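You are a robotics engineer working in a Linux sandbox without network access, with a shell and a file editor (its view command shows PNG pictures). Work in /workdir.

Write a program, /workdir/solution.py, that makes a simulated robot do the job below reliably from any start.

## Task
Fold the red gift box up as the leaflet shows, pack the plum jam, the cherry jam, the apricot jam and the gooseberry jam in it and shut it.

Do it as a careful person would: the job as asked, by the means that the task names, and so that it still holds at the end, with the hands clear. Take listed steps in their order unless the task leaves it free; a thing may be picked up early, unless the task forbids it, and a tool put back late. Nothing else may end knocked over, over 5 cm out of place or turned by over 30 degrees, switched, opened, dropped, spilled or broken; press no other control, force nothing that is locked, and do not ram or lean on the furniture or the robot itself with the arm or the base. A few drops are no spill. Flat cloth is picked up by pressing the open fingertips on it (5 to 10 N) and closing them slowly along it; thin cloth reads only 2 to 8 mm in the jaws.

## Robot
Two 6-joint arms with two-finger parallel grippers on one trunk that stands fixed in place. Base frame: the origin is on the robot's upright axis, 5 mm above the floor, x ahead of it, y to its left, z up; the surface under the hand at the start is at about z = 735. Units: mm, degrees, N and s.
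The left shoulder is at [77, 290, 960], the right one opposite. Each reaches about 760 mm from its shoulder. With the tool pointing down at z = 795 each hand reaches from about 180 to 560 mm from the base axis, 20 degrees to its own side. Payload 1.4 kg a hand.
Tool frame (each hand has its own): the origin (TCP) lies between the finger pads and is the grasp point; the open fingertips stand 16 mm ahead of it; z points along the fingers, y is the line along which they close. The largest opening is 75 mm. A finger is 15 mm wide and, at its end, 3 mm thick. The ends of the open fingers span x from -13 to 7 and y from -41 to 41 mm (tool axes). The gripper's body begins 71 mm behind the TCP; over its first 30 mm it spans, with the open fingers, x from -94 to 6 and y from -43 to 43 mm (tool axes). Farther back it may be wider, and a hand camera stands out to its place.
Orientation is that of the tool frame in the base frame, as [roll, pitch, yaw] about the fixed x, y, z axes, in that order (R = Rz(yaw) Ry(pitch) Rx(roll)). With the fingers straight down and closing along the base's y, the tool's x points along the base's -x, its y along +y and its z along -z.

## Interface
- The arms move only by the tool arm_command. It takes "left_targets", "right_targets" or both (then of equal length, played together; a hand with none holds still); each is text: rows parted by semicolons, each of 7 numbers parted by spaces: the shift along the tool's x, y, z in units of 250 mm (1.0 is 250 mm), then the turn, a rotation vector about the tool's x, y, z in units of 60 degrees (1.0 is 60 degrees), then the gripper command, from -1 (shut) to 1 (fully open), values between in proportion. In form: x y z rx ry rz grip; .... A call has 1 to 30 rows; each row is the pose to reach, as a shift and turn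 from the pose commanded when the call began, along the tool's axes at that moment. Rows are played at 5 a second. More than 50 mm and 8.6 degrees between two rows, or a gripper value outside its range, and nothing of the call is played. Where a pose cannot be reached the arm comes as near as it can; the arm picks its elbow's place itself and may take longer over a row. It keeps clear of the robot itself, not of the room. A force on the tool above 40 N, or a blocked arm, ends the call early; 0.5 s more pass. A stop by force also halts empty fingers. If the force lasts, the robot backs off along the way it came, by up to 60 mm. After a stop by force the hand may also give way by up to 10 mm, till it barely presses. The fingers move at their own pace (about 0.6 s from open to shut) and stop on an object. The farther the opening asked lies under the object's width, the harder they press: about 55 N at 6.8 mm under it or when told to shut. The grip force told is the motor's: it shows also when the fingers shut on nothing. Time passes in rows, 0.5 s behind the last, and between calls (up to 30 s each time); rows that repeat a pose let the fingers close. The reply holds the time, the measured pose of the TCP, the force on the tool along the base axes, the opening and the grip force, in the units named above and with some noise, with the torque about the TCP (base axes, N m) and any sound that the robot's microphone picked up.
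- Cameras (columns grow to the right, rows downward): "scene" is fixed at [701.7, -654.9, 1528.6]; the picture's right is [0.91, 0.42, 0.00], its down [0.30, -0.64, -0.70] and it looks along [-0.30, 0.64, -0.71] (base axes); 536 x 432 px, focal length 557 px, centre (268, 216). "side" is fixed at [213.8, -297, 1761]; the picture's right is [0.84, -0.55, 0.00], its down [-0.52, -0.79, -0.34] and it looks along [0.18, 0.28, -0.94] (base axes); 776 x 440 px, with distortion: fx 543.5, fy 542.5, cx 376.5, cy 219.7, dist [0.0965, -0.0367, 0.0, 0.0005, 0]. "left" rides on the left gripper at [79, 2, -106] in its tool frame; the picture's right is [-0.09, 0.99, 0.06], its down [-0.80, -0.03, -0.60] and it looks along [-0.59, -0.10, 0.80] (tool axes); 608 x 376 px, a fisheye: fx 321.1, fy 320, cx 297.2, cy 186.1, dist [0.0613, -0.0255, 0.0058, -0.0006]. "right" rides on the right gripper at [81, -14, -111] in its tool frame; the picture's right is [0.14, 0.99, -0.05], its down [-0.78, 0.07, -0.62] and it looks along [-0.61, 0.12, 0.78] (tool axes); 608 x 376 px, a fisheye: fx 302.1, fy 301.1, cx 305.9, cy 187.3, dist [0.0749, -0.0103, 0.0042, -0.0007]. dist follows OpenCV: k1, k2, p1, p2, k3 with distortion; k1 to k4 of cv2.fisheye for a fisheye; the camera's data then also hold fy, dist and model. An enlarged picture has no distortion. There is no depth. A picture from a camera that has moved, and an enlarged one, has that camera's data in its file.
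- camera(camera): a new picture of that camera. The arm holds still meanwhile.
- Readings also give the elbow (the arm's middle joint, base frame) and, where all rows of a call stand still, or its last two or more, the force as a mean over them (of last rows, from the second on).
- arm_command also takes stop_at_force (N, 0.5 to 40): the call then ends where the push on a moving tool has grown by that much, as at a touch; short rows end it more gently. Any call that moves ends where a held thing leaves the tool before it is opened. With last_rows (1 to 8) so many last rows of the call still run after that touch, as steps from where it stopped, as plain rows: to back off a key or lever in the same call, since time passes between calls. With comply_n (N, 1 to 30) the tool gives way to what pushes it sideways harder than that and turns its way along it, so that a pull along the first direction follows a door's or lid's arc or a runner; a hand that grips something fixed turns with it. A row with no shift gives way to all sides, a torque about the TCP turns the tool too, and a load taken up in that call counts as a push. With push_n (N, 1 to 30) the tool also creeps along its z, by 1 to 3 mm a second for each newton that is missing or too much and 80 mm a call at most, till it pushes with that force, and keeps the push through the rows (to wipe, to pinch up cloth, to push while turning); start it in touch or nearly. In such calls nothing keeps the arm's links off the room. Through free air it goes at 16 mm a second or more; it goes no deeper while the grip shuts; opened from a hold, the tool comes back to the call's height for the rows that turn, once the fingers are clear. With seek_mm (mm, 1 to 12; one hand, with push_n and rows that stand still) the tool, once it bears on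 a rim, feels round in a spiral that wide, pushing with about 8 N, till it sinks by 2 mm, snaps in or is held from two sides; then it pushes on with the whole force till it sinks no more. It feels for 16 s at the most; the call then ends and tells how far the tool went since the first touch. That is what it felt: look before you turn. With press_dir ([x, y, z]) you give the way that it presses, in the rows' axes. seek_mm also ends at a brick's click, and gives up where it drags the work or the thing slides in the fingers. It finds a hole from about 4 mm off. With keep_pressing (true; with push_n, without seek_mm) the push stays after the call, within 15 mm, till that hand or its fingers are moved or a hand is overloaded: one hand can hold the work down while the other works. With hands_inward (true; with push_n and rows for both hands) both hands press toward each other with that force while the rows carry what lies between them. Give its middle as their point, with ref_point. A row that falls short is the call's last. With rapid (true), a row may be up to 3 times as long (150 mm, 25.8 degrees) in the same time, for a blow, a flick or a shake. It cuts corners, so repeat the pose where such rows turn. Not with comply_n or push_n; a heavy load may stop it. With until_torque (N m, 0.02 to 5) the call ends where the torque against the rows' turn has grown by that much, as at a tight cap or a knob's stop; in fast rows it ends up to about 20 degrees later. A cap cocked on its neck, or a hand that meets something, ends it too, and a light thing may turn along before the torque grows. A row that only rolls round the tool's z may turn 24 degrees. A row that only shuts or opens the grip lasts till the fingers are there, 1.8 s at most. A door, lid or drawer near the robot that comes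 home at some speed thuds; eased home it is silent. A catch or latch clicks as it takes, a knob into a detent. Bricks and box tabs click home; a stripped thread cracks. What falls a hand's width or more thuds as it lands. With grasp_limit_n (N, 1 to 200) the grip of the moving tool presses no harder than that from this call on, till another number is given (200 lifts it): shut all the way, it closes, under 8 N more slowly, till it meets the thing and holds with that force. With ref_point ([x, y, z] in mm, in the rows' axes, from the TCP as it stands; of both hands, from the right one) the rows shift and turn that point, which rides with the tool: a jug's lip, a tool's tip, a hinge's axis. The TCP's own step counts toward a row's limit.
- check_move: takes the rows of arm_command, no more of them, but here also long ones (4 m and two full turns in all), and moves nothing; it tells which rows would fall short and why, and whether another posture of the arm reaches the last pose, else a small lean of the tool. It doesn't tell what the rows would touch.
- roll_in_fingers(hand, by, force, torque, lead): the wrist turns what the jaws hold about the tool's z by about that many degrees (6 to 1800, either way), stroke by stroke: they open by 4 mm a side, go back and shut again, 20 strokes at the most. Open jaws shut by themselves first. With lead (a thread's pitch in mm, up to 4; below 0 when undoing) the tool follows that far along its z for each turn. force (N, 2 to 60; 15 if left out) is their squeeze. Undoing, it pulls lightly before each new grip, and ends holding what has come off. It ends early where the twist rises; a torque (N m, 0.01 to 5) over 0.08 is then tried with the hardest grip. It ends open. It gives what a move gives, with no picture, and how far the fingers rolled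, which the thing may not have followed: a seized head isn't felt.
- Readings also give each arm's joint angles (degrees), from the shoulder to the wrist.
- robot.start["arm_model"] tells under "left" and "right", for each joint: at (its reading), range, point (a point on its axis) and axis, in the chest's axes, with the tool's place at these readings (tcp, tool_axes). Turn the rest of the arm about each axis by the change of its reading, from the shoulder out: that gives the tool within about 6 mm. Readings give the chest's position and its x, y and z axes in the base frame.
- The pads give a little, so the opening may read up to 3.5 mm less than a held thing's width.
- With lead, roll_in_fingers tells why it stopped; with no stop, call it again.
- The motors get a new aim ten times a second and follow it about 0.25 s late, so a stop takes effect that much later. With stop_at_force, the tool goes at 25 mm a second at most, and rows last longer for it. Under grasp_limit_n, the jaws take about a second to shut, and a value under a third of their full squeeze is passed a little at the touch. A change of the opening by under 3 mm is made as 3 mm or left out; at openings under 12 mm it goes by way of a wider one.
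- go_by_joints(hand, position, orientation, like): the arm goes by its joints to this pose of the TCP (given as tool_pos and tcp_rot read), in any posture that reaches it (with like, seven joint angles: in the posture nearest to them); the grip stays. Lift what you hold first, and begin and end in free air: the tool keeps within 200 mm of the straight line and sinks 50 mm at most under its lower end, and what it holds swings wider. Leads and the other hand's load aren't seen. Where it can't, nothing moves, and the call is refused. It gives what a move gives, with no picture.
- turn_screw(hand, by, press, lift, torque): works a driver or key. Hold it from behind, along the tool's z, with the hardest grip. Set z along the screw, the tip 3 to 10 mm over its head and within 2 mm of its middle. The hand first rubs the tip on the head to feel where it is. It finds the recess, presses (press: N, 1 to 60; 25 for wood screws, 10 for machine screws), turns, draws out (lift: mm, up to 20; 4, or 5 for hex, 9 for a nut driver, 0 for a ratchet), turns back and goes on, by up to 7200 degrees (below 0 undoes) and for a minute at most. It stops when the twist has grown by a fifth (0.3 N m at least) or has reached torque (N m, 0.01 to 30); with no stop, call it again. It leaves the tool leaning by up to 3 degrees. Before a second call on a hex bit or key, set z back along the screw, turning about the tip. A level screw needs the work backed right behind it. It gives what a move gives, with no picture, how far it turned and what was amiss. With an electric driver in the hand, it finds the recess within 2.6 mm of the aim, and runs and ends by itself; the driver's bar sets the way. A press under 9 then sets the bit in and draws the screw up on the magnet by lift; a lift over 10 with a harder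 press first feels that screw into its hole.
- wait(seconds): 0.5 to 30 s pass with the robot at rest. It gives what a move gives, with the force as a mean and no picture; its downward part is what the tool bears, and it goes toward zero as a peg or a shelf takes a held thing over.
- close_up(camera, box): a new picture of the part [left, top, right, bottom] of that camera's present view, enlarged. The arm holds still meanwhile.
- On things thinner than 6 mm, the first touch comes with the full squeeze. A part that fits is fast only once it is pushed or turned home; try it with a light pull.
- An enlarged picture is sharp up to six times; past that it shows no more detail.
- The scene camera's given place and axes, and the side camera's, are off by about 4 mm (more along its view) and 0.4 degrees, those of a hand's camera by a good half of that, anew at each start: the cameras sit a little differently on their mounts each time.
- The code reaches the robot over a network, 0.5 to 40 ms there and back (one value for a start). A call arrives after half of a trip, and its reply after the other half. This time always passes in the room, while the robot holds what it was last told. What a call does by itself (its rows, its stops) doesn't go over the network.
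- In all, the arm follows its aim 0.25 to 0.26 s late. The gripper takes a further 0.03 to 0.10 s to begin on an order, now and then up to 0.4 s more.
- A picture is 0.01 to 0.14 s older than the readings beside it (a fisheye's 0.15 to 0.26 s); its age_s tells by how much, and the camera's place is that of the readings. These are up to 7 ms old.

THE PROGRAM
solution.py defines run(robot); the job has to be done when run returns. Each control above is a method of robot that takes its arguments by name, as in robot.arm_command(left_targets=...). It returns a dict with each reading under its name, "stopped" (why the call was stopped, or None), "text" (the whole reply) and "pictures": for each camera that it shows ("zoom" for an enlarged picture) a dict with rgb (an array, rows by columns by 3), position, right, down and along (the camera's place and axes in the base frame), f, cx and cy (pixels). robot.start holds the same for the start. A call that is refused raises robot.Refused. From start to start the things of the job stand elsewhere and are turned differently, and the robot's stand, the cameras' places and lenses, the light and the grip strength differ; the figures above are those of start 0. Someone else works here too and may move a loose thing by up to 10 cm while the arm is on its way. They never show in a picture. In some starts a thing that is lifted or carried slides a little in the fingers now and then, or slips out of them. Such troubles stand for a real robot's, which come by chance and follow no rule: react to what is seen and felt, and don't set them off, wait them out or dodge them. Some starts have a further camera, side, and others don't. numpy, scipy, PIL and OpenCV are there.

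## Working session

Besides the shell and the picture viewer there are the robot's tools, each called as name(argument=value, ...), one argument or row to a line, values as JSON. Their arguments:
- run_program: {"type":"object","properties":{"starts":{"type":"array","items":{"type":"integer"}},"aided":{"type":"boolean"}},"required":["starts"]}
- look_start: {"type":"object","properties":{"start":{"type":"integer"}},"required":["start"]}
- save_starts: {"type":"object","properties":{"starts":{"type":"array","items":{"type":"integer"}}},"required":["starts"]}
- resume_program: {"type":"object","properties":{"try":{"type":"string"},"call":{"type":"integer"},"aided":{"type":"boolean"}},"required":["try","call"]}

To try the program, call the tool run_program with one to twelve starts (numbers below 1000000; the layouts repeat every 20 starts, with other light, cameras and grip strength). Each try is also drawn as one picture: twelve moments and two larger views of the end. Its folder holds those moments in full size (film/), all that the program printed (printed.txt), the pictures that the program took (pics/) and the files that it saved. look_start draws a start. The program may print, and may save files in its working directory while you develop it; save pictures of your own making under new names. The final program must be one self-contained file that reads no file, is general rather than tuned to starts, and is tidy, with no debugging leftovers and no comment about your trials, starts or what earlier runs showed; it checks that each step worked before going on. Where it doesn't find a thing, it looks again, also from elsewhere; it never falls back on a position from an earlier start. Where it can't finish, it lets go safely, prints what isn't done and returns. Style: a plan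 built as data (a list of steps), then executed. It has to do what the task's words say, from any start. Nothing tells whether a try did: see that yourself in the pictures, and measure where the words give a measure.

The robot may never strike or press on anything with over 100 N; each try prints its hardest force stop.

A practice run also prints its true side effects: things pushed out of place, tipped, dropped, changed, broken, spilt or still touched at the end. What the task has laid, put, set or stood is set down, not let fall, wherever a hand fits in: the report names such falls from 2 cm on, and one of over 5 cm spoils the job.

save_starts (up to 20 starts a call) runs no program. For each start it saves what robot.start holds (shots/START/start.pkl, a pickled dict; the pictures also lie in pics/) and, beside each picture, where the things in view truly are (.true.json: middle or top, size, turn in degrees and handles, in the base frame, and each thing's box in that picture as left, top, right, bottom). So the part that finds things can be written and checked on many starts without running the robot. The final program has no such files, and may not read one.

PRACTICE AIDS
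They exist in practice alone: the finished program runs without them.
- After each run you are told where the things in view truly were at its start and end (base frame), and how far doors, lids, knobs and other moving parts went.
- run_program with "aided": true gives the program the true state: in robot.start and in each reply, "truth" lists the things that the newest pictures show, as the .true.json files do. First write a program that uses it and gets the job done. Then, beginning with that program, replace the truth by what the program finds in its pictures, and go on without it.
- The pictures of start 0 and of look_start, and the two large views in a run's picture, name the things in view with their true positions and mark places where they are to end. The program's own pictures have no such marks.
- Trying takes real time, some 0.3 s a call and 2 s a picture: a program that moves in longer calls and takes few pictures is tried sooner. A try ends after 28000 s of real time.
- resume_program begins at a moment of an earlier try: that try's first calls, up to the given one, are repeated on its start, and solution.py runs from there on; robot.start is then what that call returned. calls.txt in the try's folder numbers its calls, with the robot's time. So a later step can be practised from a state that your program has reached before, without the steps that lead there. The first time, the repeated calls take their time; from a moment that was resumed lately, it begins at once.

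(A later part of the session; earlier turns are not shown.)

```bash
cd /workdir; cat src/f_fold.py
```

```text
# ---------------------------------------------------------------- folding

WALL = 51.3
SPAN = 69.0  # between the pinning fingertip and the edge that the other one pinches
PIN, SQUEEZE = 28.0, 15.0
ROLLS = [-3, *range(0, 29, 4)]


class Pinch(namedtuple("Pinch", "anchor out finger pitch")):
    """One fingertip pins the card at `anchor`; the other, farther `out`, lifts an edge as the hand rolls."""

    def aim(self, roll, gap=OPEN):
        skew = turn(Z, -6 * np.sign(self.pitch))  # the fingertip's lower corner is to meet the edge
        tool = leaning(-self.out, roll) @ skew @ turn(self.out, self.pitch) @ closing(-self.finger * self.out)
        return Aim(self.anchor, tool, gap, self.finger, -PIN * (Z + 0.22 * self.out))


def pinch_ways(box, outward, reach, offsets):
    out, hands = box.axes @ outward, HANDS[::-1] if outward @ (X - Y) > 0 else HANDS
    for hand, pitch, along, finger in itertools.product(hands, (-6, 6, -13, 13, -20, 20), offsets, (1, -1)):
        pinch = Pinch(box.at(0, 0, HALF_CARD) + reach * out + along * np.cross(Z, out), out, finger, pitch * finger)
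        wide = [pinch.aim(2).shifted(8 * out + height * Z) for height in (75, 9)]
        yield Way(hand, [*wide, pinch.aim(ROLLS[0]), pinch.aim(ROLLS[-1]), pinch.aim(ROLLS[-1], 20)], style=pinch)


def ear_ways(box, name):
    """The jaws twist an ear round its crease; at first the inner finger props the side up."""
    s, t = (1 if "left" in name else -1), (1 if "front" in name else -1)
    start = box.angles[name]

    def toward(angle):
        return box.axes @ [-s * sind(angle), t * cosd(angle), 0]

    def gripped(heading, reach, gap=5):
        return heading, gap, corner + reach * toward(heading) + gap / 2 * toward(heading + 90)

    corner = box.at(s * 94, t * 73.2, 27)
    # Heading of the pads, opening, and the inner finger's edge that is next to the crease.
    keys = [(heading, gap, corner + back * toward(180) + inset * toward(90))
            for heading, gap, back, inset in ((45, 70, 25, 9), (55, 66, 25, 0), (75, 48, 20, 0), (92, 28, 12, 2))]
    if start > 50:
        keys = [gripped(start, 18, 30)]
    keys += [gripped(*key) for key in np.linspace((105, 18), (142, 25), 4)]
    keys += [gripped(117, 20), gripped(85, 22), gripped(85, 22, 26)]
    for lean, hand, sign in itertools.product((0, 8, -8, 16), HANDS[::t], (-s, s)):
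        aims = []
        for heading, gap, edge in keys:
            point = edge + (15 + 8 * sign) * toward(heading) - gap / 2 * toward(heading + 90)
            tool = leaning(X, lean) @ closing(np.cross(sign * toward(heading), Z))
            aims.append(Aim(point - 15 * sind(lean) * X, tool, gap))
        yield Way(hand, [aims[0].shifted(55 * Z), *aims[:-3]], [*aims[-3:], aims[-1].shifted(55 * Z)])


def wall_aims(box, end, keys, u=0, pitch=0, flip=1):
    """Aims at the front (1) or the back (-1) of the box.

    A key holds the finger (1 is the outer one), its way out from the crease and its height,
    the hand's lean outward, the opening, and the push outward and upward.
    """
    out, outer = end * box.axes[:, 1], end * flip
    tool = leaning(box.axes[:, 0], pitch) @ closing(outer * out)
    return [Aim(box.at(u, end * (76.5 + v), z), leaning(out, lean) @ tool, gap, finger * outer, outward * out + up * Z)
            for finger, v, z, lean, gap, outward, up in keys]


def wall_choices(box, end, keys):
    for pitch, u, flip in itertools.product((0, 10, -10), (0, 25, -25), (1, -1)):
        yield wall_aims(box, end, keys, u, pitch, flip)


def edge_of(box, name):
    """How far along the box and how high the outer edge of the inner wall, the lid or the flap is."""
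    return box.local(box.on(name, [0, {"inner": 183.8, "lid": -270.7, "flap": -314.3}[name], 0]))[1:]


def lifting_ways(box, name, arc, back):
    """A fingertip slides under the raised edge of a panel and takes the card up along the rest of an arc."""
    (v, z), gap = edge_of(box, name), arc[0][4]
    end, reach, low = int(np.sign(v)), abs(v) - 76.5, max(0.4 * z, z - 12)
    wedge = [(1, reach + ahead, low + up, 55, gap, push, 0)
             for ahead, up, push in ((16, 50, 0), (16, 0, 0), (-23, 0, -1))]
    for aims in wall_choices(box, end, [*wedge, *itertools.dropwhile(lambda key: key[2] < low - 15, arc)]):
        eased = [aim.but(force=NONE) for aim in aims[back]]
        yield Way(HANDS[end < 0], aims, [*eased, eased[-1].backed(55)])


def front_ways(box):
    arc = [(1, 85 * cosd(a), 85 * sind(a), 55 - a / 5, 45, -2.5 * sind(a), 2.5 * cosd(a)) for a in range(10, 101, 15)]
    arc += [(1, -5 - 33 * sind(a), 53 + 33 * cosd(a), 35, 45, -6 * cosd(a), -6 * sind(a)) for a in range(30, 91, 20)]
    return lifting_ways(box, "inner", arc, slice(-2, -9, -2))


def back_ways(box):
    """The jaws take the back up by the flap; once that is folded, the shut hand lifts the lid instead."""
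    name, reach, gap = ("flap", 157, 45) if box.angles["flap"] < 35 else ("lid", 120, 0)
    arc = [(1, (51 + reach) * cosd(a), (51 + reach) * sind(a), 55 - a / 6, gap, -sind(a), cosd(a))
           for a in range(5, 96, 15)]
    arc += [(1, -reach * sind(a), 51 + reach * cosd(a), 40, gap, -1.3 * cosd(a), -1.3 * sind(a)) for a in (20, 35, 50)]
    return lifting_ways(box, name, arc, slice(-2, -6, -1))


def rolling_ways(box):
    """The jaws fold the inner wall down; the hand then pitches till its heel lies on the ridge."""
    keys = []
    duck = np.clip((box.angles["top"] + box.angles["inner"] - 50) / 4, 0, 7)  # under a ridge that is half rolled
    for share, off in ((0, 14), (0.5, HALF_CARD)):
        shape = box.bent({name: box.angles[name] + share * (goal - box.angles[name])
                          for name, goal in (("front", 92), ("top", 50), ("inner", 40))})
        _, v, z = box.local(shape.on("inner", [0, 164, -off]))
        keys.append((-1, v - 76.5, z - duck, 35, 50, -6 * share, 0))
    keys += [(1, 1, 28, 35, 47, -2, -7), (1, 0, 20, 25, 38, -3, -7), (1, 0, 19, 12, 23, -3, -5),
             (1, 0, 19, 0, 10, -2, -2)]
    for u in (-55, -45):
        aims = wall_aims(box, 1, keys, u) + wall_aims(box, 1, [(0, -3.5, 25, 0, 10, 0, 0)], u, 26)
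        heel = aims[-1].by("heel")
        heel = heel.shifted((55 - box.local(heel.point)[2]) * Z)
        yield Way("left", [aims[0].backed(40), *aims],
                  [heel.but(force=-28 * Z), heel.but(force=-15 * Z, gap=50), aims[-2].but(gap=50).shifted(75 * Z)])


def along_hinge(box, name, keys, sign):
    """Aims that point down the hinge of an ear or a wing, with one ahead of them and one after.

    A key holds the heading of the pads, the opening, and the inner finger's edge out from the hinge and inward;
    it may end in a push toward the panel that bears the hinge.
    """
    panel, s = PANELS[name], 1 if "left" in name else -1
    flat, up, depth = ([87 * s, -237, 0], -Y, 88) if "wing" in name else ([118 * s, panel.pivot[1], 0], s * X, 50)
    axes = box.frames[panel.parent][0]
    out, inward, corner, aims = axes @ panel.out, axes[:, 2], box.on(name, flat), []
    for heading, gap, beyond, inside, *push in keys:
        radial, across = (cosd(angle) * out + sind(angle) * inward for angle in (heading, heading + 90))
        x, z = sign * radial, -axes @ up
        point = corner + beyond * out + inside * inward + (15 + 8 * sign) * radial - gap / 2 * across
        aims.append(Aim(point, np.column_stack([x, np.cross(z, x), z]), gap, 0, -sum(push) * out))
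    return [aims[0].backed(depth), *aims, aims[-1].backed(depth)]


def wing_ways(box, name):
    """The jaws twist a wing round its crease."""
    gripped = [(a, 5, r * cosd(a) - 2.5 * sind(a), r * sind(a) + 2.5 * cosd(a))
               for a, r in ((105, 15), (115, 18), (126, 21), (100, 20), (70, 20))]
    for start in (35, 45, 55):
        keys = [(start, 75, -10, 16 + 43 * sind(box.angles["flap"])), (start, 75, -10, 12), (58, 52, -10, 2),
                (74, 38, -10, 2), (92, 20, -8, 3), *gripped, (70, 20, -2.5, 22)]
        aims = along_hinge(box, name, keys, -1)
        yield Way("right", aims[:-4], aims[-4:])


def creasing_ways(box, name):
    """The jaws straddle a half-folded ear or wing and the panel that bears it, and press them flat together."""
    length, styles = (43, [(-1, 44, 3), (1, 64, 0.6)]) if "wing" in name else (60, [(-1, 44, 0), (1, 44, 0)])
    tip = length * cosd(box.angles[name]) + 10
    for sign, gap, push in styles:
        for heading in (0, 20) if gap < 50 else (0,):  # wide jaws pass on both sides of the flap
            deep, inside = -45 - 13 * sign, 14 + 0.32 * length - heading / 5
            keys = [(heading, gap, tip + 2.5 + 2.5 * sign, inside), (heading, gap, 0, inside),
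                    (0, 8 + length / 2, deep + 2, 9 + length / 3, push), (0, 0, deep, HALF_CARD, push / 2),
                    (0, 70, deep, 63)]
            aims = along_hinge(box, name, keys, sign)
            yield Way("right", aims[:-2], aims[-2:])


def flap_ways(box):
    """The jaws twist the flap round its crease while they hold the lid back."""
    # The opening, and the angles of the back wall, the lid and the flap.
    keys = [(50,), (4,), (4, 38, 8, 60), (4, 36, 6, 108), (4, 44, 18, 75), (4, 50, 26, 55), (40, 48, 26, 53)]
    for u, pitch in itertools.product((0, 30, -30), (20, 30, 40)):
        aims = []
        for gap, *angles in keys:
            shape = box.bent(dict(zip(lineage("flap"), angles)))
            x, z, y = shape.frames["flap"][0].T
            aims.append(Aim(shape.on("flap", [u, -282, 0]), np.column_stack([-x, y, z]) @ turn(Y, -pitch), gap))
        yield Way("right", [aims[0].backed(60), *aims[:4]], [*aims[4:], aims[-1].backed(50)])


def floor_pins(box, hand):
    return pins(box, hand, [(0, -15), (0, -30), (0, -45)], 25)


def ridge_pins(box, hand):
    return [aims[0] for aims in wall_choices(box, 1, [(0, -12, 52, 60, 0, 0, -20)])]


def firm_pins(box, hand):
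    return [*pins(box, hand, [(0, -30), (0, -10)], 28), *ridge_pins(box, hand)]


class Folder(Worker):
    """The robot, folding card."""

    def __init__(self, robot):
        super().__init__(robot)
        self.slipped = set()  # the kinds of pinch that have lost a panel's edge

    def begin_pinch(self, name, reach, offsets):
        """Go to a way of pinching a panel; if there is room for it, to one of a kind that hasn't slipped."""
        def kind(way):
            return name, way.hand, way.style.finger, way.style.pitch > 0

        def ways(box):
            fresh = (way for way in pinch_ways(box, PANELS[name].out, reach, offsets) if kind(way) not in self.slipped)
            return sorted(fresh, key=lambda way: sum(slip[:2] == (name, way.hand) for slip in self.slipped))

        spare = [wall for wall in WALLS if name not in lineage(wall)]
        try:
            way = self.begin(ways, spare=spare)
        except Trouble:
            self.slipped.clear()
            raise
        return way, spare, kind(way)

    def pinch(self, name, reach, offsets, least, dwell, further=()):
        """Roll about the pinned fingertip while the jaws squeeze the edge, down to an opening of `least`."""
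        way, spare, kind = self.begin_pinch(name, reach, offsets)
        hand, (_, beside, start, *_), pinch = way.hand, way.aims, way.style
        self.move(hand, beside, start.shifted(7 * Z), rest=0)
        self.settle(hand, pinch.out)
        self.move(hand, start.shifted(NONE), start.but(force=0.7 * start.force), stride=4, rest=0)
        rolls = ROLLS + [roll for roll in further if self.room(hand, [pinch.aim(roll)], spare=spare) > 0]
        share, creep = 0.7, []
        for roll in rolls[:1] + rolls + rolls[-1:]:
            share = min(1, share + (32 - norm(self.reading[hand + "_wrist_force"])) / PIN)
            squeeze = max(8, SQUEEZE - PIN / 2 * sind(roll))  # the push on the pin helps to close the jaws
            aim = pinch.aim(roll, min(self.gap(hand), SPAN))
            self.move(hand, aim.but(force=share * aim.force), rest=0, jaws=0, grasp_limit_n=squeeze)
            self.trace(f"{roll:.0f} F{norm(self.reading[hand + '_wrist_force']):.0f}/{self.reading[hand + '_finger_force']:.0f}", hand)
            creep.append(self.where(hand, pinch.finger).point @ pinch.out)
            if self.gap(hand) < max(least, 40 * (roll >= ROLLS[-1])) or creep[-1] > min(creep) + 5:
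                break
        if roll < 20:
            self.slipped.add(kind)
        self.wait(max(dwell, 0.5))
        aim = self.hands[hand].aim.but(gap=OPEN)
        self.move(hand, aim.but(force=aim.force / 2), rest=0, grasp_limit_n=200)
        self.move(hand, aim.shifted(3 * Z), aim.backed(25).shifted(55 * Z), rest=0)

    def raise_side(self, name):
        """Work a side up by a stroke; the last one goes so far over that it springs back to upright."""
        angle = self.world[name]
        inset = min(SPAN - WALL * cosd(angle) - HALF_CARD * sind(angle), 36)
        self.pinch(name, 91.5 - inset, (0, 25, -25, 50, -50),
                   least=45 if angle < 10 else 5, dwell=15 * (inset > 30), further=(32, 36))

    def lift_edge(self, name):
        """Pinch a flat end of the blank up until a fingertip fits under it; tell whether that was needed."""
        v, z = edge_of(self.world.box, name)
        if z < 8:
            self.pinch(name, abs(v) - np.sqrt(SPAN**2 - z**2), (0, 12, -12, 22, -22), least=50, dwell=8)
        return z < 8

    def fold_ear(self, name):
        spots = [(0, -v * PANELS[name].out[1]) for v in (130, 160)]
        self.stroke(lambda box: ear_ways(box, name), lambda box, hand: pins(box, hand, spots, 22, 70), 10)

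    def raise_front(self):
        if not self.lift_edge("inner"):
            self.stroke(front_ways, floor_pins, 5, stride=6)
            self.world.expect(front=52, top=25, inner=25)

    def back_out(self, hand, reason):
        self.wait(3)
        self.move(hand, self.where(hand).but(gap=50), rest=2)
        raise Trouble(reason)

    def lock_front(self):
        """Press the ridge down; till the tabs click home, work the jaws so that they find their slots."""
        hand, aims, (heel, opened, clear), *_ = self.begin(rolling_ways, floor_pins)
        clicks = self.clicks
        self.follow(hand, aims[1:-1], stride=5)
        if self.where(hand).tcp[2] > aims[-2].tcp[2] + 17:
            self.back_out(hand, "the creases are still too stiff")
        self.follow(hand, aims[-1:], stride=5)
        for share in (0, 0.25, 0.45, 0.65, 0.85, 1):
            if share > 0.3 and self.gap(hand) > 12.3:
                self.back_out(hand, "the tabs stand on the floor short of their slots")
            self.move(hand, heel.but(force=share * heel.force), rest=2)
            self.trace("", hand)
        for gap in (14, 9, 13, 6, 16, 10):
            if self.clicks < clicks + 2:
                self.move(hand, heel.but(gap=gap), rest=4)
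                self.trace(gap, hand)
        self.move(hand, opened, rest=2)
        self.move(hand, clear)

    def crease(self, name, holds=ridge_pins):
        self.stroke(lambda box: creasing_ways(box, name), holds, 3)

    def raise_back(self):
        if not self.lift_edge("flap"):
            self.stroke(back_ways, ridge_pins, 5, stride=12)
            self.world.expect(back=46, lid=24)

    def fold_wing(self, name):
        if self.world[name] < 45:
            self.stroke(lambda box: wing_ways(box, name), firm_pins, 3)
        else:
            self.crease(name, firm_pins)

    def fold_flap(self):
        self.stroke(flap_ways, ridge_pins, 3)
        self.world.expect(flap=53)
```

```bash
cd /workdir; blk(){ awk "/^== $2 /,/^cpu/" runs/$1/log.txt | cut -c1-${3:-700}; }; blk 097_start2010 12 420 | head -90; grep ^cpu runs/097_start2010/log.txt | tail -4; cat src/y_plan.py
```

```text
== 12 raise the back wall
-3 F28/13: box=339,-18,-14 r(6,-243,-1 g70)|-3 F28/13:  r(6,-242,-1 g70)|0 F27/12: flap=4 r(6,-243,-1 g69)|4 F28/10: flap=11 r(6,-241,-1 g69)|8 F28/8: flap=16 r(6,-241,-1 g68)|12 F28/14: flap=23 r(6,-240,-1 g68)|16 F29/9: flap=30 r(6,-239,-1 g67)|20 F28/12: flap=37 r(6,-241,-1 g64)|24 F30/6: flap=42 r(6,-240,-1 g63)|28 F28/10: flap=49 r(7,-241,-1 g60)|28 F29/10:  r(6,-240,-1 g60)|
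look flap=26 s 0.95 p0.6/0.6 
: front=90 top=91 r(25,-323,8 g45)|: back=1 lid=1 r(23,-283,7 g45)|: back=2 lid=3 r(27,-280,20 g45)|: back=10 lid=10 flap=27 r(27,-270,66 g45)|: box=340,-18,-13 back=16 lid=18 flap=34 r(24,-253,114 g45)|: back=20 lid=32 flap=31 r(23,-213,154 g45)|: back=31 lid=38 r(23,-165,187 g45)|: back=36 lid=50 r(23,-111,205 g45)|: back=41 lid=60 r(24,-56,207 g45)|: back=7 r(27,-19,198 g45)|:  r(25,18,178 g45)|:  r(26,45,148 g45)
look front=89 top=89 back=10 lid=23 flap=26 RW=-8 s 0.94 p1.3/0.2 RW+8 
: front=90 top=90 r(-3,-285,109 g45)|: back=12 lid=26 r(-4,-245,110 g45)|: back=15 lid=27 r(-1,-239,123 g45)|: back=20 lid=36 r(-1,-205,160 g45)|: back=26 lid=47 r(0,-159,188 g45)|: back=31 lid=58 r(0,-106,206 g45)|: top=91 back=7 r(1,-52,208 g45)|:  r(1,-17,198 g45)|:  r(0,17,178 g45)|:  r(-1,43,147 g45)|
look front=89 top=89 back=10 lid=22 s 0.95 p1.3/0.2 RW+8 
: front=90 top=91 r(-3,-285,106 g45)|: back=12 lid=25 r(-2,-245,108 g45)|: back=15 lid=27 r(-1,-240,123 g45)|: back=21 lid=37 r(0,-204,161 g45)|: back=26 lid=47 r(1,-159,189 g45)|: back=31 lid=57 r(1,-107,207 g45)|: back=7 r(1,-52,208 g45)|:  r(1,-18,199 g45)|:  r(1,18,178 g45)|:  r(-1,45,148 g45)|
look front=89 top=90 back=10 lid=22 s 0.94 p1.5/0.3 RW+8 
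: box=340,-17,-13 front=90 top=91 r(-1,-287,105 g45)|: box=340,-18,-13 back=12 lid=24 r(-3,-248,105 g45)|: back=15 lid=27 r(-1,-240,120 g45)|: back=21 lid=37 r(0,-205,161 g45)|: back=26 lid=47 r(0,-158,189 g45)|: back=31 lid=58 r(-2,-106,205 g45)|: back=7 r(2,-51,208 g45)|:  r(1,-16,197 g45)|:  r(0,18,178 g45)|: back=10 r(0,45,147 g45)|
look box=340,-17,-13 front=89 top=90 lid=21 s 0.94 p1.1/0.3 RW+7 
: front=90 top=91 inner=89 r(-2,-287,105 g45)|: back=12 lid=25 r(-3,-248,106 g45)|: back=15 lid=27 r(0,-241,121 g45)|: back=20 lid=37 r(-1,-205,161 g45)|: back=25 lid=47 r(1,-160,190 g45)|: back=30 lid=58 r(1,-108,206 g45)|: back=7 r(1,-52,208 g45)|:  r(1,-17,199 g45)|: back=10 r(0,17,177 g45)|:  r(0,46,148 g45)|
look front=89 top=90 lid=21 s 0.94 p1.2/0.4 RW+7 
: box=339,-18,-13 front=90 top=92 LS=90 r(-1,-287,104 g45)|: back=13 lid=25 r(-2,-247,105 g45)|: back=15 lid=27 r(0,-239,122 g45)|: back=21 lid=37 r(0,-204,162 g45)|: back=26 lid=48 r(2,-159,190 g45)|: back=31 lid=58 r(0,-107,206 g45)|: back=7 r(2,-51,208 g45)|: back=10 r(1,-17,197 g45)|:  r(1,18,176 g45)|:  r(0,46,148 g45)|
look box=340,-17,-13 front=89 top=90 lid=21 s 0.94 p1.1/0.4 RW+7 
: front=90 top=92 r(-1,-287,105 g45)|: box=340,-18,-13 inner=88 back=12 lid=25 r(-2,-247,106 g45)|: back=15 lid=27 r(0,-239,122 g45)|: back=21 lid=37 r(-1,-203,161 g45)|: back=26 lid=48 r(1,-159,191 g45)|: back=31 lid=58 r(1,-107,207 g45)|: back=9 r(1,-51,209 g45)|: back=10 r(1,-16,199 g45)|:  r(1,20,178 g45)|:  r(0,46,148 g45)|
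look box=340,-17,-13 front=89 top=91 lid=22 s 0.94 p1.1/0.4 RW+7 
: front=90 top=92 r(0,-287,105 g45)|: back=12 lid=25 r(-2,-248,106 g45)|: back=15 lid=27 r(0,-240,122 g45)|: back=20 lid=37 r(1,-206,162 g45)|: back=25 lid=48 r(2,-159,190 g45)|: back=30 lid=58 r(1,-107,207 g45)|: back=9 r(2,-51,209 g45)|: back=10 r(1,-19,198 g45)|:  r(1,18,178 g45)|:  r(-1,45,148 g45)|
look box=339,-17,-13 front=89 top=91 lid=22 s 0.95 p0.2/0.4 RW+7 
: front=90 top=92 r(1,-286,105 g45)|: back=12 lid=26 r(-1,-246,106 g45)|: back=15 lid=28 r(1,-239,121 g45)|: back=20 lid=37 r(2,-205,160 g45)|: back=25 lid=48 r(2,-159,191 g45)|: box=340,-17,-13 back=30 lid=58 r(0,-107,207 g45)|: back=7 r(0,-52,207 g45)|: back=10 r(1,-18,197 g45)|:  r(0,17,178 g45)|:  r(0,45,148 g45)|
look front=89 top=91 lid=22 s 0.94 p1.1/0.4 RW+7 
: front=90 top=92 r(0,-287,106 g45)|: back=12 lid=25 r(0,-247,107 g45)|: back=15 lid=28 r(1,-240,123 g45)|: back=19 lid=37 r(1,-204,161 g45)|: back=24 lid=48 r(1,-159,190 g45)|: back=29 lid=58 r(2,-106,207 g45)|: back=9 r(1,-51,210 g45)|:  r(2,-18,200 g45)|:  r(2,17,178 g45)|:  r(0,46,149 g45)|
look front=89 top=91 lid=22 s 0.94 p1.0/0.4 RW+7 
: front=90 top=92 back=10 r(0,-286,107 g45)|: box=340,-18,-13 back=12 lid=26 r(-2,-245,107 g45)|: back=15 lid=27 r(0,-239,122 g45)|: back=21 lid=38 r(0,-203,162 g45)|: back=26 lid=48 RBE=99 r(2,-157,191 g45)|: back=31 lid=58 r(1,-106,207 g45)|: back=9 r(1,-50,209 g45)|: back=10 r(2,-16,197 g45)|:  r(1,19,179 g45)|:  r(0,47,149 g45)|
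look box=340,-17,-13 front=89 top=91 lid=22 s 0.94 p1.2/0.5 RW+7 
cpu 34 [ck 1082 12]
cpu 6 [ck 644 9]
cpu 2 [ck 670 10]
cpu 2 [ck 696 11]
cpu 34 [ck 1082 12]
# ---------------------------------------------------------------- the plan

# `act` and `look` take turns till `done` holds, `tries` times at most; the steps it `needs` must still hold.
Step = namedtuple("Step", "title act look done tries needs", defaults=(3, ()))


def fold(title, act, hinge, least, *also, **options):
    return Step(title, act, [do("look", hinge, *also)], lambda job: job.world[hinge] > least, **options)


def pack(name):
    return Step(f"pack the {name} jam", do("pack", name), [do("look"), do("find_jars")],
                lambda job: name in job.cargo and name not in job.jars, tries=9)


BACK = fold("raise the back wall", do("raise_back"), "back", 30, "lid", "flap", tries=12)
WINGS = [fold(f"fold the {side} wing in", do("fold_wing", f"{side} wing"), f"{side} wing", 86, "back", "lid",
              tries=6, needs=[BACK]) for side in HANDS]
FLAP = fold("fold the flap in", do("fold_flap"), "flap", 38, "back", "lid", needs=[BACK])
PACKING = [pack(name) for name in JAMS]
PLAN = [
    Step("find the blank", do("survey"), [], lambda job: job.table_edge is not None),
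    Step("find the jams", do("find_jars"), [], lambda job: len(job.jars) == len(JAMS)),
    *(fold(f"raise the {side} side", do("raise_side", f"{side} side"), f"{side} side", 80,
           f"{side} front ear", f"{side} back ear", tries=18) for side in HANDS),
    *(fold(f"fold the {side} {end} ear in", do("fold_ear", f"{side} {end} ear"), f"{side} {end} ear", 68,
           f"{side} side") for end in ("front", "back") for side in HANDS),
    fold("raise the front wall", do("raise_front"), "front", 35, "top", "inner", tries=12),
    fold("roll the front wall over till it locks", do("lock_front"), "front", 80, "top", "inner", tries=12),
    *(fold(f"crease the {side} back ear", do("crease", f"{side} back ear"), f"{side} back ear", 91) for side in HANDS),
    BACK,
    *WINGS,
    FLAP,
    *PACKING,
    fold("shut the lid", do("shut"), "lid", 82, "back", "flap", "left wing", "right wing",
         tries=4, needs=[BACK, *WINGS, FLAP, *PACKING]),
]


def carry_out(job, step):
    """Try a step till it is seen to be done; every try ends with the hands clear."""
    for _ in range(step.tries):
        if step.done(job) and not job.lost or not all(carry_out(job, need) for need in step.needs):
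            break
        for part in (step.act, do("let_go"), *step.look):
            try:
                part(job)
            except Trouble as trouble:
                print(f"{step.title}: {trouble}")
    return step.done(job) and not job.lost


def run(robot):
    job = Packer(robot)
    for count, step in enumerate(PLAN):
        if not carry_out(job, step):
            print("Not done:", "; ".join(step.title for step in PLAN[count:]))
            return
    print("The box is folded, packed and shut.")
```

```bash
cd /workdir; cat src/e_work.py
```

```text
# ---------------------------------------------------------------- finding room

WORK = np.array([361, -15, -6.0])  # the pose of the box at which both arms have the most room
LEEWAY = np.array([15, 45, 7.0])
AMPLE = 6.0

# `hand` goes through `aims` and leaves through `back`, while the other hand, if any, rests at `hold`.
Way = namedtuple("Way", "hand aims back hold style", defaults=((), None, None))


def pins(box, hand, spots, press, gap=0):
    """Aims that press the fingertips on flat card; a shut hand may lean over its side."""
    home = Y if hand == "left" else -Y
    spins = (0,) if gap else (90, -90, 45, -45, 0)
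    for (u, v), lean, yaw, spin in itertools.product(spots, (25, 10), (0, 30, -30, 60, -60), spins):
        back = turn(Z, yaw) @ box.axes @ home
        tool = leaning(back, lean) @ turn(Z, spin) @ closing(np.cross(Z, back))
        yield Aim(box.at(u, v, HALF_CARD + 1), tool, gap, 0, -press * Z)


def dragging(hand, grip, steps):
    aims = [grip.carried(steps[0], step) for step in steps]
    pulls = [end.but(force=grip.force + 0.4 * norm(grip.force) * unit(end.point - start.point))
             for start, end in zip(aims, aims[1:])]
    return Way(hand, [grip, *pulls], [pulls[-1].shifted(60 * Z)], style=steps[-1].pose)


class Worker(Watcher):
    """The robot, finding room to work on the box and holding it still."""

    holding = None

    def room_alone(self, hand, aims, spare=PANELS):
        return self.room(hand, aims, self.parked(other(hand)), spare)

    def choose(self, ways, holds=None, spare=(), ample=AMPLE):
        """The first way with ample room, or else the roomiest, and its room.

        The arm keeps off the panels to `spare`; `holds` gives the other hand's choices.
        """
        most, best, rests = 0, None, {}
        for way in ways:
            aims, mate = [*way.aims, *way.back], other(way.hand)
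            alone = self.room_alone(way.hand, aims[::-1], spare)
            if alone <= most:
                continue
            if holds and mate not in rests:
                rests[mate] = [(self.room_alone(mate, [hold.but(point=hold.point + 5 * Z), hold.shifted(60 * Z)]), hold)
                               for hold in holds(self.world.box, mate)]
            for room, hold in rests.get(mate, [(alone, None)]):
                if hold and room > most:
                    room = min(room, alone, self.room(way.hand, aims[::-1], hold))
                if room > most:
                    most, best = room, way._replace(hold=hold)
                if most > ample:
                    return most, best
        return most, best

    def clearance(self, box):
        """How far the box stays from the other things and from tipping off the table."""
        return min(cdist(box.cloud(), self.obstacles(())).min(initial=99) - 14, box.place[0] - self.table_edge - 70)

    def poses(self):
        """Where the box stands or can be slid to, the best first, and the room to ask for there."""
        box = self.world.box
        grid = WORK + list(itertools.product(range(-56, 33, 8), range(-80, 161, 40), range(-12, 13, 6)))
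        now = min(0, self.clearance(box))
        rated = [(norm((box.pose - WORK) / LEEWAY) - 2 - now / 10, box.pose, 0)]
        rated += [(norm((pose - WORK) / LEEWAY) - min(0, clear) / 3, pose, AMPLE)
                  for pose in grid if (clear := self.clearance(box.moved(pose))) > -7]
        for _, pose, wanted in sorted(rated, key=first):
            if all(self.clearance(box.moved(step)) > now - 7 for step in np.linspace(pose, box.pose, 5)):
                yield pose, wanted

    def arrange(self, plan):
        """Get the way from `plan(box)`, after sliding the box to where there is room for it."""
        if self.lost:
            self.look(*HINGES)
        for _ in range(8):
            found = []
            for pose, wanted in self.poses():
                with self.world.supposing(pose) as box:
                    room, way = plan(box)
                if room > 0 == wanted:
                    return way
                found.append((room, pose))
                if room > wanted:
                    break
            room, pose = max(found, key=first)
            if room <= 0:
                raise NoRoom("the arms have no room for it")
            self.slide(pose)
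            self.look()
        raise Trouble("the box doesn't slide where it should")

    def sliding_ways(self, box, pose):
        """Two fingertips drag flat card; a locked front wall is gripped."""
        steps = [box.moved(step) for step in np.linspace(box.pose, pose, 4)]
        for hand in HANDS:
            grips = [Aim(box.at(u, 73, 28), leaning(-box.axes[:, 0], tilt) @ closing(box.axes[:, 1]))
                     for tilt in (10, 0, 20) for u in (0, 30)]
            for grip in grips if box.locked else pins(box, hand, [(0, -30), (0, 20), (0, -180)], 14, 70):
                if self.room_alone(hand, [grip.but(gap=max(grip.gap, 40))]) > 0:
                    yield dragging(hand, grip, steps)

    def swivelling_way(self, box, pose):
        """One hand pins the floor; the other draws one flat end round by its far edge."""
        swing = np.clip(pose[2] - box.yaw, -25, 25)
        steps = [box.moved(box.pose + step * Z) for step in np.linspace(0, swing + 6 * np.sign(swing), 6)]
        if (box.locked or abs(swing) < (3 if norm((pose - box.pose)[:2]) < 20 else 12)
                or min(map(self.clearance, steps[:-1])) < min(0, self.clearance(box)) - 7):
            return None
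        hand, spot = ("left", (100, 165)) if swing > 0 else ("right", (142, -215))
        if swing > 0 and box.angles["front"] > 10:
            return None
        grips = (grip.but(point=grip.point - 3 * Z) for grip in pins(box, hand, [spot], 7))
        return self.choose((dragging(hand, grip, steps) for grip in grips),
                           lambda box, hand: pins(box, hand, [(0, 0)], 9), PANELS)[1]

    def slide(self, pose):
        """Turn the box toward a pose, or slide it as far there as one hand can."""
        box = self.world.box
        ways = (self.choose(self.sliding_ways(box, box.pose + share * (pose - box.pose)))[1] for share in (1, 0.6, 0.3))
        way = self.swivelling_way(box, pose) or next(filter(None, ways), None)
        if not way:
            raise NoRoom("no hand can slide the box")
        if way.hold:
            self.pin(other(way.hand), way.hold)
        wide = 40 if box.locked else way.aims[0].gap
        self.trace(f"slide {pose}")
        self.pin(way.hand, way.aims[0].but(gap=wide))
        self.move(way.hand, way.aims[0], rest=3)
        self.follow(way.hand, way.aims[1:], stride=10)
        self.move(way.hand, way.aims[-1].but(gap=wide, force=way.aims[0].force), rest=2)
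        self.world.mean[[0, 1, 3]] = way.style
        self.let_go()

    def pin(self, hand, aim):
        self.holding = hand
        self.travel(hand, aim.shifted(70 * Z), grasp_limit_n=200)
        self.move(hand, aim.shifted(6 * Z), rest=0)
        self.move(hand, aim.shifted(NONE), aim, stride=4, rest=0)

    def let_go(self):
        """Draw the hands off the card and park them; one that holds the box down goes last."""
        for hand in sorted(HANDS, key=lambda hand: hand == self.holding):
            state = self.hands[hand]
            if not state.known:
                self.regain(hand)
                with suppress(Trouble):
                    self.move(hand, state.aim.but(gap=min(state.aim.gap + 25, OPEN)), rest=2, grasp_limit_n=200)
            aim = state.aim.shifted(3 * Z)
            if state.aim.force.any() or self.air(hand, [self.solve(hand, aim)], aim.gap) < 0:
                exits = [[aim.backed(back), aim.backed(back).shifted((70 - back / 2) * Z)] for back in (50, 25, 0)]
                with suppress(Trouble):
                    self.move(hand, aim, *max(exits, key=lambda aims: min(self.room(hand, aims), 0)), rest=0)
            self.park(hand)

    def begin(self, ways, holds=None, spare=()):
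        """Choose among `ways(box)`, hold the box down and go to the first aim."""
        way = self.arrange(lambda box: self.choose(ways(box), holds, spare))
        if way.hold:
            self.pin(other(way.hand), way.hold)
        self.travel(way.hand, way.aims[0], grasp_limit_n=200)
        return way

    def follow(self, hand, aims, stride=8):
        for aim in aims:
            self.move(hand, aim, stride=stride, rest=0)
            self.trace("", hand)

    def stroke(self, ways, holds, dwell, stride=8):
        """Bend the card, let the crease settle for `dwell` seconds, and ease it back."""
        way = self.begin(ways, holds)
        self.follow(way.hand, way.aims[1:], stride)
        self.wait(dwell)
        self.move(way.hand, *way.back, stride=10)
```

```bash
cd /workdir; blk(){ awk "/^== $2 /,/^cpu/" runs/$1/log.txt | cut -c1-${3:-700}; }; for s in 2001 2003 2012 2014 2019 2031 2037; do echo $s; blk 097_start$s 12 620 | grep -v '^-3' | grep -v '^==' | sed 's/ g45//g'; done; cat dev/x24.py; cat dev/harness.py | head -120
```

```text
2001
look flap=20 s 0.93 p0.8/0.0 
: front=90 top=90 r(21,-326,8)|: back=1 lid=1 flap=21 r(21,-287,7)|: back=3 lid=3 r(25,-282,21)|: back=13 lid=10 r(25,-270,73)|: back=24 lid=13 r(24,-245,119)|: back=39 r(23,-209,159)|: back=54 r(24,-163,189)|: back=70 lid=12 r(23,-110,207)|: back=85 lid=11 r(23,-56,210)|: back=91 lid=17 r(22,-20,202)|: lid=32 r(22,17,183)|: top=91 lid=47 r(23,48,156)|
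look box=359,-8,-10 front=89 top=89 back=45 lid=24 s 0.90 p0.4/0.1 
cpu 5 [ck 890 12]
2003
look flap=27 s 0.96 p0.5/0.5 
: front=90 r(4,-325,6)|: lid=1 r(1,-283,7)|: back=2 lid=2 r(4,-282,19)|: box=350,-20,-1 tilt1 back=13 lid=9 LFE=91 r(3,-270,70)|: back=24 lid=13 r(3,-246,117)|: back=38 lid=14 r(3,-209,157)|: back=54 LFE=90 r(3,-162,187)|: box=350,-20,-1 back=69 lid=13 r(3,-110,204)|: back=85 lid=11 r(1,-56,206)|: back=91 lid=17 r(0,-19,199)|: lid=32 r(0,17,180)|: lid=48 r(-1,48,151)|
look front=89 back=46 lid=24 s 0.90 p0.5/0.6 
cpu 5 [ck 739 12]
2012
look flap=26 s 0.94 p1.6/-0.7 
: front=90 top=89 r(-3,-321,5)|: back=1 lid=1 r(-3,-283,4)|: back=2 lid=2 r(2,-280,17)|: back=12 lid=9 r(0,-268,69)|: top=90 back=25 lid=13 r(0,-243,116)|: back=39 r(-1,-206,157)|: back=54 r(0,-162,186)|: back=70 lid=12 r(1,-107,204)|: back=86 lid=11 r(0,-53,204)|: back=91 lid=18 r(0,-18,196)|: lid=33 r(-1,19,177)|: lid=49 r(0,49,150)|
look box=348,-18,-5 front=89 top=88 back=46 lid=24 s 0.87 p2.2/-0.4 
cpu 5 [ck 783 12]
2014
look flap=25 s 0.96 p2.0/0.5 
:  r(-2,-325,6)|: lid=1 r(-3,-284,5)|: front=90 back=2 lid=2 r(0,-282,17)|: box=364,-55,-4 tilt3 back=16 lid=7 RFE=91 r(-2,-270,67)|: box=364,-55,-4 tilt6 back=28 lid=12 r(-2,-249,109)|: back=43 lid=14 r(-1,-212,149)|: box=364,-55,-4 tilt5 back=58 lid=13 RFE=90 r(-1,-163,180)|: back=73 lid=12 r(-2,-111,197)|: box=363,-55,-4 tilt4 back=89 lid=11 r(-4,-56,200)|: front=89 back=95 lid=16 r(-4,-21,191)|: front=90 lid=32 r(-4,15,173)|: lid=49 r(-5,44,144)|
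look box=363,-52,-3 front=89 back=45 lid=24 s 0.92 p1.9/-0.3 
cpu 5 [ck 977 12]
2019
look flap=26 s 0.94 p0.8/0.2 
: front=90 r(-6,-327,5 g44)|: lid=1 r(-7,-285,5)|: back=2 lid=2 r(-3,-283,18)|: box=354,-5,-5 tilt1 back=14 lid=9 r(-4,-270,68)|: back=24 lid=12 r(-4,-245,116)|: back=38 lid=14 r(-4,-209,157)|: back=54 r(-3,-162,187)|: box=354,-5,-5 back=69 lid=13 r(-2,-110,204)|: back=85 lid=11 r(-3,-56,206)|: back=91 lid=16 r(-3,-20,199)|: back=90 lid=32 r(-4,17,180 g44)|: lid=47 r(-4,48,153 g44)|
look box=353,-5,-5 front=89 back=46 lid=23 s 0.89 p1.2/0.3 
cpu 5 [ck 780 12]
2031
look flap=24 s 0.93 p0.7/-0.1 
: front=90 r(0,-330,6)|: lid=1 r(-2,-284,5)|: back=2 lid=3 r(0,-282,20)|: back=11 lid=9 r(0,-271,71)|: back=24 lid=13 r(-1,-245,120)|: back=39 r(-1,-209,158)|: back=54 r(0,-162,189)|: back=70 lid=12 r(1,-110,207)|: back=86 lid=11 r(-1,-57,208)|: back=90 lid=17 r(-2,-22,199)|: lid=33 r(-1,15,180)|: lid=48 r(-1,46,154)|
look front=89 back=46 lid=24 s 0.86 p0.7/0.1 
cpu 5 [ck 936 12]
2037
: box=337,26,-12 front=90 top=90 back=5 r(24,-329,7)|: back=6 r(22,-289,7)|: back=9 lid=0 r(25,-282,21)|: back=20 lid=5 r(25,-269,73)|: back=30 lid=9 flap=1 r(25,-245,120)|: back=42 lid=12 r(24,-209,160)|: back=57 r(24,-163,190)|: back=71 r(23,-111,205)|: back=88 lid=11 r(23,-57,208)|: back=91 lid=19 r(23,-23,198)|: lid=34 r(23,14,179)|: lid=50 r(23,44,151)|
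look box=337,27,-12 front=89 top=89 back=46 lid=25 s 0.88 p0.6/0.0 
cpu 3 [ck 811 12]
CKS={('090_start1008',1009):17,('090_start1034',1222):19,('090_start1011',671):9,('090_start1008',573):9}
def run(robot):
    c=pick_ck(robot,*CKS); g=restore(J,robot,c); k=CKS[c]; logged(lambda: steps(g,k,10 if k==9 else 99))
# ---- dev harness
import pickle,time,os
np.set_printoptions(suppress=True,precision=1,linewidth=200)
TN={'front':'front wall','top':'wall top','inner':'inner wall','back':'back wall','lid':'lid','flap':'lid flap','left wing':'left lid wing','right wing':'right lid wing'}
AB={n:(''.join(w[0] for w in n.split()).upper() if ' ' in n else n) for n in HINGES}
class Spy:
    def __init__(s,robot,n=0):
        s.r=robot; s.start=robot.start; s.Refused=robot.Refused; s.n=n; s.T={}; s.note(robot.start); s.k=0
    def note(s,r):
        now={t['name']:t for t in r.get('truth',[])}; s.T.update(now)
        if 'red gift box lid' in now and 'red gift box back wall' not in now and 'red gift box' in s.T:
            _,v,z=s.box().local(np.array(now['red gift box lid']['pivot'])); s.T['red gift box back wall']={'now':atan2d(z,-76.6-v)}
    def __getattr__(s,k):
        f=getattr(s.r,k)
        def g(**kw):
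            s.n+=1; r=f(**kw); s.note(r)
            if 'out of reach' in r['text']: print([l for l in r['text'].split('\n') if 'reach' in l][0][-110:])
            for l in r['text'].split('\n'):
                if 'sound' in l or 'click' in l or 'thud' in l: print('  ~',l[:80])
            return r
        return g
    def box(s):
        b=s.T['red gift box']
        return Box(b['centre'],wrap(b['yaw']-180),{n:s.T.get('red gift box '+TN.get(n,n),{'now':0})['now'] for n in HINGES})
def plain(o):
    if isinstance(o,Aim): return ('Aim',tuple(o))
    if isinstance(o,dict): return {k:plain(v) for k,v in o.items()}
    return o
def unplain(o):
    if isinstance(o,tuple) and len(o)==2 and isinstance(o[0],str) and o[0]=='Aim': return Aim(*o[1])
    if isinstance(o,dict): return {k:unplain(v) for k,v in o.items()}
    return o
def checkpoint(g,name):
    d={k:v for k,v in g.__dict__.items() if k not in('robot','arms','hands','world','views','last')}
    d['reading']={k:v for k,v in d['reading'].items() if k not in('pictures','truth')}
    pickle.dump(dict(n=g.robot.n,g=plain(d),hands={h:plain(v.__dict__) for h,v in g.hands.items()},mean=g.world.mean,cov=g.world.cov,T=g.robot.T),open(f'ck{g.robot.n}.pkl','wb')); print(f'[ck {g.robot.n} {name}]')
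def restore(cls,robot,path):
    if not path: return cls(Spy(robot))
    d=pickle.load(open('/workdir/runs/%s/ck%d.pkl'%path,'rb')); g=cls(Spy(robot,d['n'])); d['g'].pop('obstacles',0); g.__dict__.update(unplain(d['g'])); g.robot.T={**d['T'],**g.robot.T}
    g.things={k:v if hasattr(v,'points') else ConvexHull(np.vstack([v,v-14*Z])) for k,v in g.things.items()}
    for h in HANDS: g.hands[h].__dict__.update(unplain(d['hands'][h]))
    g.world.mean,g.world.cov=d['mean'].copy(),d['cov']; return g
def show(g,tag,h=None,end='\n'):
    s=g.robot
    if not s.T: return
    b=s.box(); old=s.__dict__.get('old',{}); tl=s.T['red gift box']['tilt']
    new={'box':'%d,%d,%d'%(b.place[0],b.place[1],b.yaw)+(' tilt%d'%tl if tl else ''),**{AB[n]:'%d'%round(v) for n,v in b.angles.items()}}; s.old=new
    t=' '.join(f'{k}={v}' for k,v in new.items() if old.get(k,'0')!=v)
    if h: a=g.where(h,g.hands[h].aim.finger); t+=' %s(%d,%d,%d g%d)'%(h[0],*b.local(a.point).round(),round(a.gap))
    print(tag,t,end=end)
def cheat(g,names=HINGES,pose=True):
    b=g.robot.box(); w=g.world
    if pose:
        for i,v in((0,b.place[0]),(1,b.place[1]),(3,b.yaw)): w.forget(i,v+g.__dict__.get('bias',np.zeros(4))[i],1)
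    for n in names: w.forget(w.slot[n],b.angles[n],.5)
def shoot(g,src,around=None):
    v=g.snap(src,around); cv2.imwrite('s%02d.png'%g.robot.k,v.picture['rgb'][...,::-1]); g.robot.k+=1
def dumpviews(vs,name,**kw):
    pickle.dump(dict(views=[(v.source,v.picture,v.joints,v.gaps) for v in vs],**kw),open(name+'.pkl','wb'))
class Base(Packer):
    verbose=True
    def trace(s,tag,h=None):
        if s.verbose: show(s,'%s:'%(round(tag) if not isinstance(tag,str) else tag),h,end='|')
    def dump(s,views,kind,**kw):
        if views: dumpviews(views,'%s%04d'%(kind,s.robot.n),mean=s.world.mean.copy(),cov=s.world.cov.copy(),T=s.robot.T,bias=s.__dict__.get('bias',np.zeros(4)),things=s.things,cargo=s.cargo,jars=s.jars,jar_size=s.jar_size,**kw)
    def real(s): return hasattr(s.robot.r,'camera')
    def survey(s):
        super().survey()
        if s.robot.T: b=s.robot.box(); s.bias=s.world.mean[:4]-np.r_[b.place,b.yaw]; print('bias',s.bias); show(s,'')
    def name_jars(s,views,spots):
        s.dump(views,'jars',spots=spots); r=super().name_jars(views,spots); T=s.robot.T
        print('jars',len(views),*['%s%s%s'%(n[0],(j[:3]-(s.bias[:3]+T[n+' jam']['centre'] if T else 0)).round().astype(int).tolist(),'L'*int(j[3]>0)+'!'*int(bool(T) and abs(j[3]-T[n+' jam']['tilt'])>20)) for n,j in r.items()]); return r
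    def find_board(s,views):
        super().find_board(views); t=s.robot.T.get('jam board')
        if t: P=(s.things['board'].points-t['centre'])@turn(Z,t['yaw']); print('board',P.min(0)[:2],P.max(0)[:2],t['size'])
    def snap(s,*a):
        v=s.last=super().snap(*a); return v
    def pack(s,n): s.now=n; super().pack(n)
    def spot_jar(s,h,j):
        n=s.now
        try: p=super().spot_jar(h,j)
        finally: s.dump([s.last],'spot',jar=n,at=j)
        if s.robot.T: print('spot',h,p-s.bias[:3]-s.robot.T[n+' jam']['centre'],end=' ')
        return p
class J(Base):
    """Looks for real; with the truth at hand, tells the error and rescues a bad look."""
    def views_of_box(s,margin=0):
        vs=s.views=super().views_of_box(margin); return vs
    def look(s,*names):
        w=s.world; before=w.mean.copy(),w.cov.copy(); shares=[]; tr=w.track
        w.track=lambda *a:(shares.append(tr(*a)),shares[-1])[1]
        try: super().look(*names)
        finally:
            del w.track; b=w.box; got=w.mean.copy(); show(s,'\nlook',end=' '); print('s',*['%.2f'%v for v in shares],end=' ')
            if s.robot.T:
                cheat(s); t=w.box; e={n:b.angles[n]-t.angles[n] for n in HINGES}; e['inner']+=e.pop('top'); p=norm((b.pose-t.pose)[:2])
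                print('p%.1f/%.1f'%(p,b.yaw-t.yaw),*['%s%+d'%(AB[n],v) for n,v in e.items() if abs(v)>3.5],end=' ')
            else: print(b.pose.round(),*['%s=%d'%(AB[n],b.angles[n]) for n in names],end=' ')
            s.dump(s.views,'look',names=names,before=before,got=got)
            if s.robot.T and t.angles['lid']<85 and(p>8 or max(map(abs,e.values()))>25): print('RESCUE',end=' '); s.lost=False
            else: w.mean=got
            print()
def steps(g,a=0,b=99):
    for k,step in list(enumerate(PLAN))[a:b]:
        t=time.process_time(); print('\n==',k,step.title); ok=carry_out(g,step); print('cpu %.0f'%(time.process_time()-t),end=' '); checkpoint(g,k)
        if not ok: print('FAILED',k,step.title); return False
    return True
import sys,traceback,contextlib
def logged(f):
    t0=time.time()
    with open('log.txt','w') as o, contextlib.redirect_stdout(o):
        try: r=f()
        except Exception: r=traceback.format_exc()[-500:]; print(traceback.format_exc())
    print(r,time.strftime('%T'),'%.0fs'%(time.time()-t0), [l for l in open('log.txt') if 'FAILED' in l])
def pick_ck(robot,*cks):
    """The checkpoint whose time matches this resumed moment."""
    if robot.start['t']<1: return None
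    return min(cks,key=lambda c:abs(pickle.load(open('/workdir/runs/%s/ck%d.pkl'%c,'rb'))['g']['reading']['t']-robot.start['t']))
```

```bash
cd /workdir; ls runs/097_start2010 | tr '\n' ' '; ls runs/097_start2010/pics | grep png | tail -52 | tr '\n' ' '; ls runs/097_start2010/film; blk(){ awk "/^== $2 /,/^cpu/" runs/$1/log.txt | cut -c1-${3:-700}; }; blk 097_start2010 10 900; blk 097_start2010 11 900;  grep -n "^look" runs/097_start2010/log.txt | head -24 | cut -c1-200
```

```text
calls.txt ck1082.pkl ck242.pkl ck375.pkl ck409.pkl ck439.pkl ck473.pkl ck506.pkl ck573.pkl ck59.pkl ck644.pkl ck670.pkl ck696.pkl ck93.pkl film film.png jars0093.pkl log.txt look0126.pkl look0149.pkl look0182.pkl look0212.pkl look0242.pkl look0277.pkl look0311.pkl look0342.pkl look0375.pkl look0409.pkl look0439.pkl look0473.pkl look0506.pkl look0538.pkl look0573.pkl look0602.pkl look0644.pkl look0670.pkl look0696.pkl look0728.pkl look0762.pkl look0794.pkl look0826.pkl look0858.pkl look0890.pkl look0922.pkl look0954.pkl look0986.pkl look1018.pkl look1050.pkl look1082.pkl pics printed.txt solution.py 653_left.png 657_right.png 689_zoom.png 690_zoom.png 693_left.png 696_left.png 700_right.png 716_zoom.png 717_zoom.png 720_left.png 723_left.png 727_right.png 742_zoom.png 743_zoom.png 747_left.png 750_left.png 754_right.png 775_zoom.png 776_zoom.png 779_left.png 782_left.png 787_right.png 810_zoom.png 811_zoom.png 814_left.png 817_left.png 821_right.png 843_zoom.png 844_zoom.png 847_left.png 850_left.png 854_right.png 876_zoom.png 877_zoom.png 880_left.png 883_left.png 887_right.png 909_zoom.png 910_zoom.png 913_left.png 916_left.png 920_right.png 942_zoom.png 943_zoom.png 946_left.png 949_left.png 953_right.png 974_zoom.png 975_zoom.png 978_left.png 981_left.png 985_right.png 00_0s.png
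01_41s.png
02_90s.png
03_183s.png
04_291s.png
05_462s.png
06_689s.png
07_855s.png
08_1052s.png
09_1366s.png
10_1682s.png
11_2001s.png
== 10 crease the left back ear
: box=339,-16,-14 front=90 top=90 r(81,-119,27 g44)|: LBE=93 r(83,-96,27 g44)|: LBE=149 r(83,-42,27 g38)|: LBE=172 r(92,-42,26 g8)|
look front=89 top=89 LBE=99 s 0.94 p0.5/0.4 
cpu 2 [ck 670 10]
== 11 crease the right back ear
: front=90 top=90 r(-81,-116,27 g44)|: RBE=92 r(-79,-95,27 g44)|: RBE=146 r(-79,-41,26 g38)|: RS=90 RBE=172 r(-86,-35,27 g9)|
look front=89 top=89 RBE=100 s 0.94 p0.3/0.6 
cpu 2 [ck 696 11]
14:look box=321,-49,-14 s 1.00 p0.5/0.0 
16:look box=350,-22,-12 s 1.00 p0.1/0.7 
18:look box=340,-20,-12 LS=35 s 1.00 p0.7/0.4 
20:look box=340,-19,-12 LS=75 LFE=-1 LBE=-1 s 1.00 p0.4/0.4 
22:look box=343,-18,-12 LS=84 LFE=1 LBE=1 s 0.96 p0.8/0.1 RS-4 
27:look box=342,-18,-13 RS=23 s 0.91 p1.4/0.5 inner+3 
29:look RS=37 s 0.99 p1.0/0.3 inner+4 
31:look RS=76 RFE=1 RBE=-1 s 0.97 p1.0/0.6 
33:look RS=85 RFE=-5 RBE=-5 s 0.83 p0.9/0.9 front-3 inner+7 
38:look LS=84 LFE=76 s 0.81 p0.8/-0.2 inner+6 
43:look RS=85 RFE=82 s 0.83 p0.4/0.6 inner+3 
48:look inner=0 LS=85 LBE=80 RBE=-6 s 0.85 p0.8/0.6 
53:look LS=84 RS=86 RBE=83 s 0.87 p0.5/-0.1 
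58:look top=2 inner=10 s 0.87 p0.7/-0.1 
60:look front=52 top=19 inner=28 LS=82 LFE=81 RFE=82 s 0.87 p0.6/-0.1 LFE-5 
66:look front=52 top=19 inner=66 LS=84 LFE=83 RS=86 RFE=84 s 0.82 p0.8/-0.0 LFE-7 
69:look front=89 inner=90 s 0.92 p0.7/0.5 
74:look front=89 top=89 LBE=99 s 0.94 p0.5/0.4 
79:look front=89 top=89 RBE=100 s 0.94 p0.3/0.6 
84:look flap=26 s 0.95 p0.6/0.6 
86:look front=89 top=89 back=10 lid=23 flap=26 RW=-8 s 0.94 p1.3/0.2 RW+8 
88:look front=89 top=89 back=10 lid=22 s 0.95 p1.3/0.2 RW+8 
90:look front=89 top=90 back=10 lid=22 s 0.94 p1.5/0.3 RW+8 
92:look box=340,-17,-13 front=89 top=90 lid=21 s 0.94 p1.1/0.3 RW+7 
```

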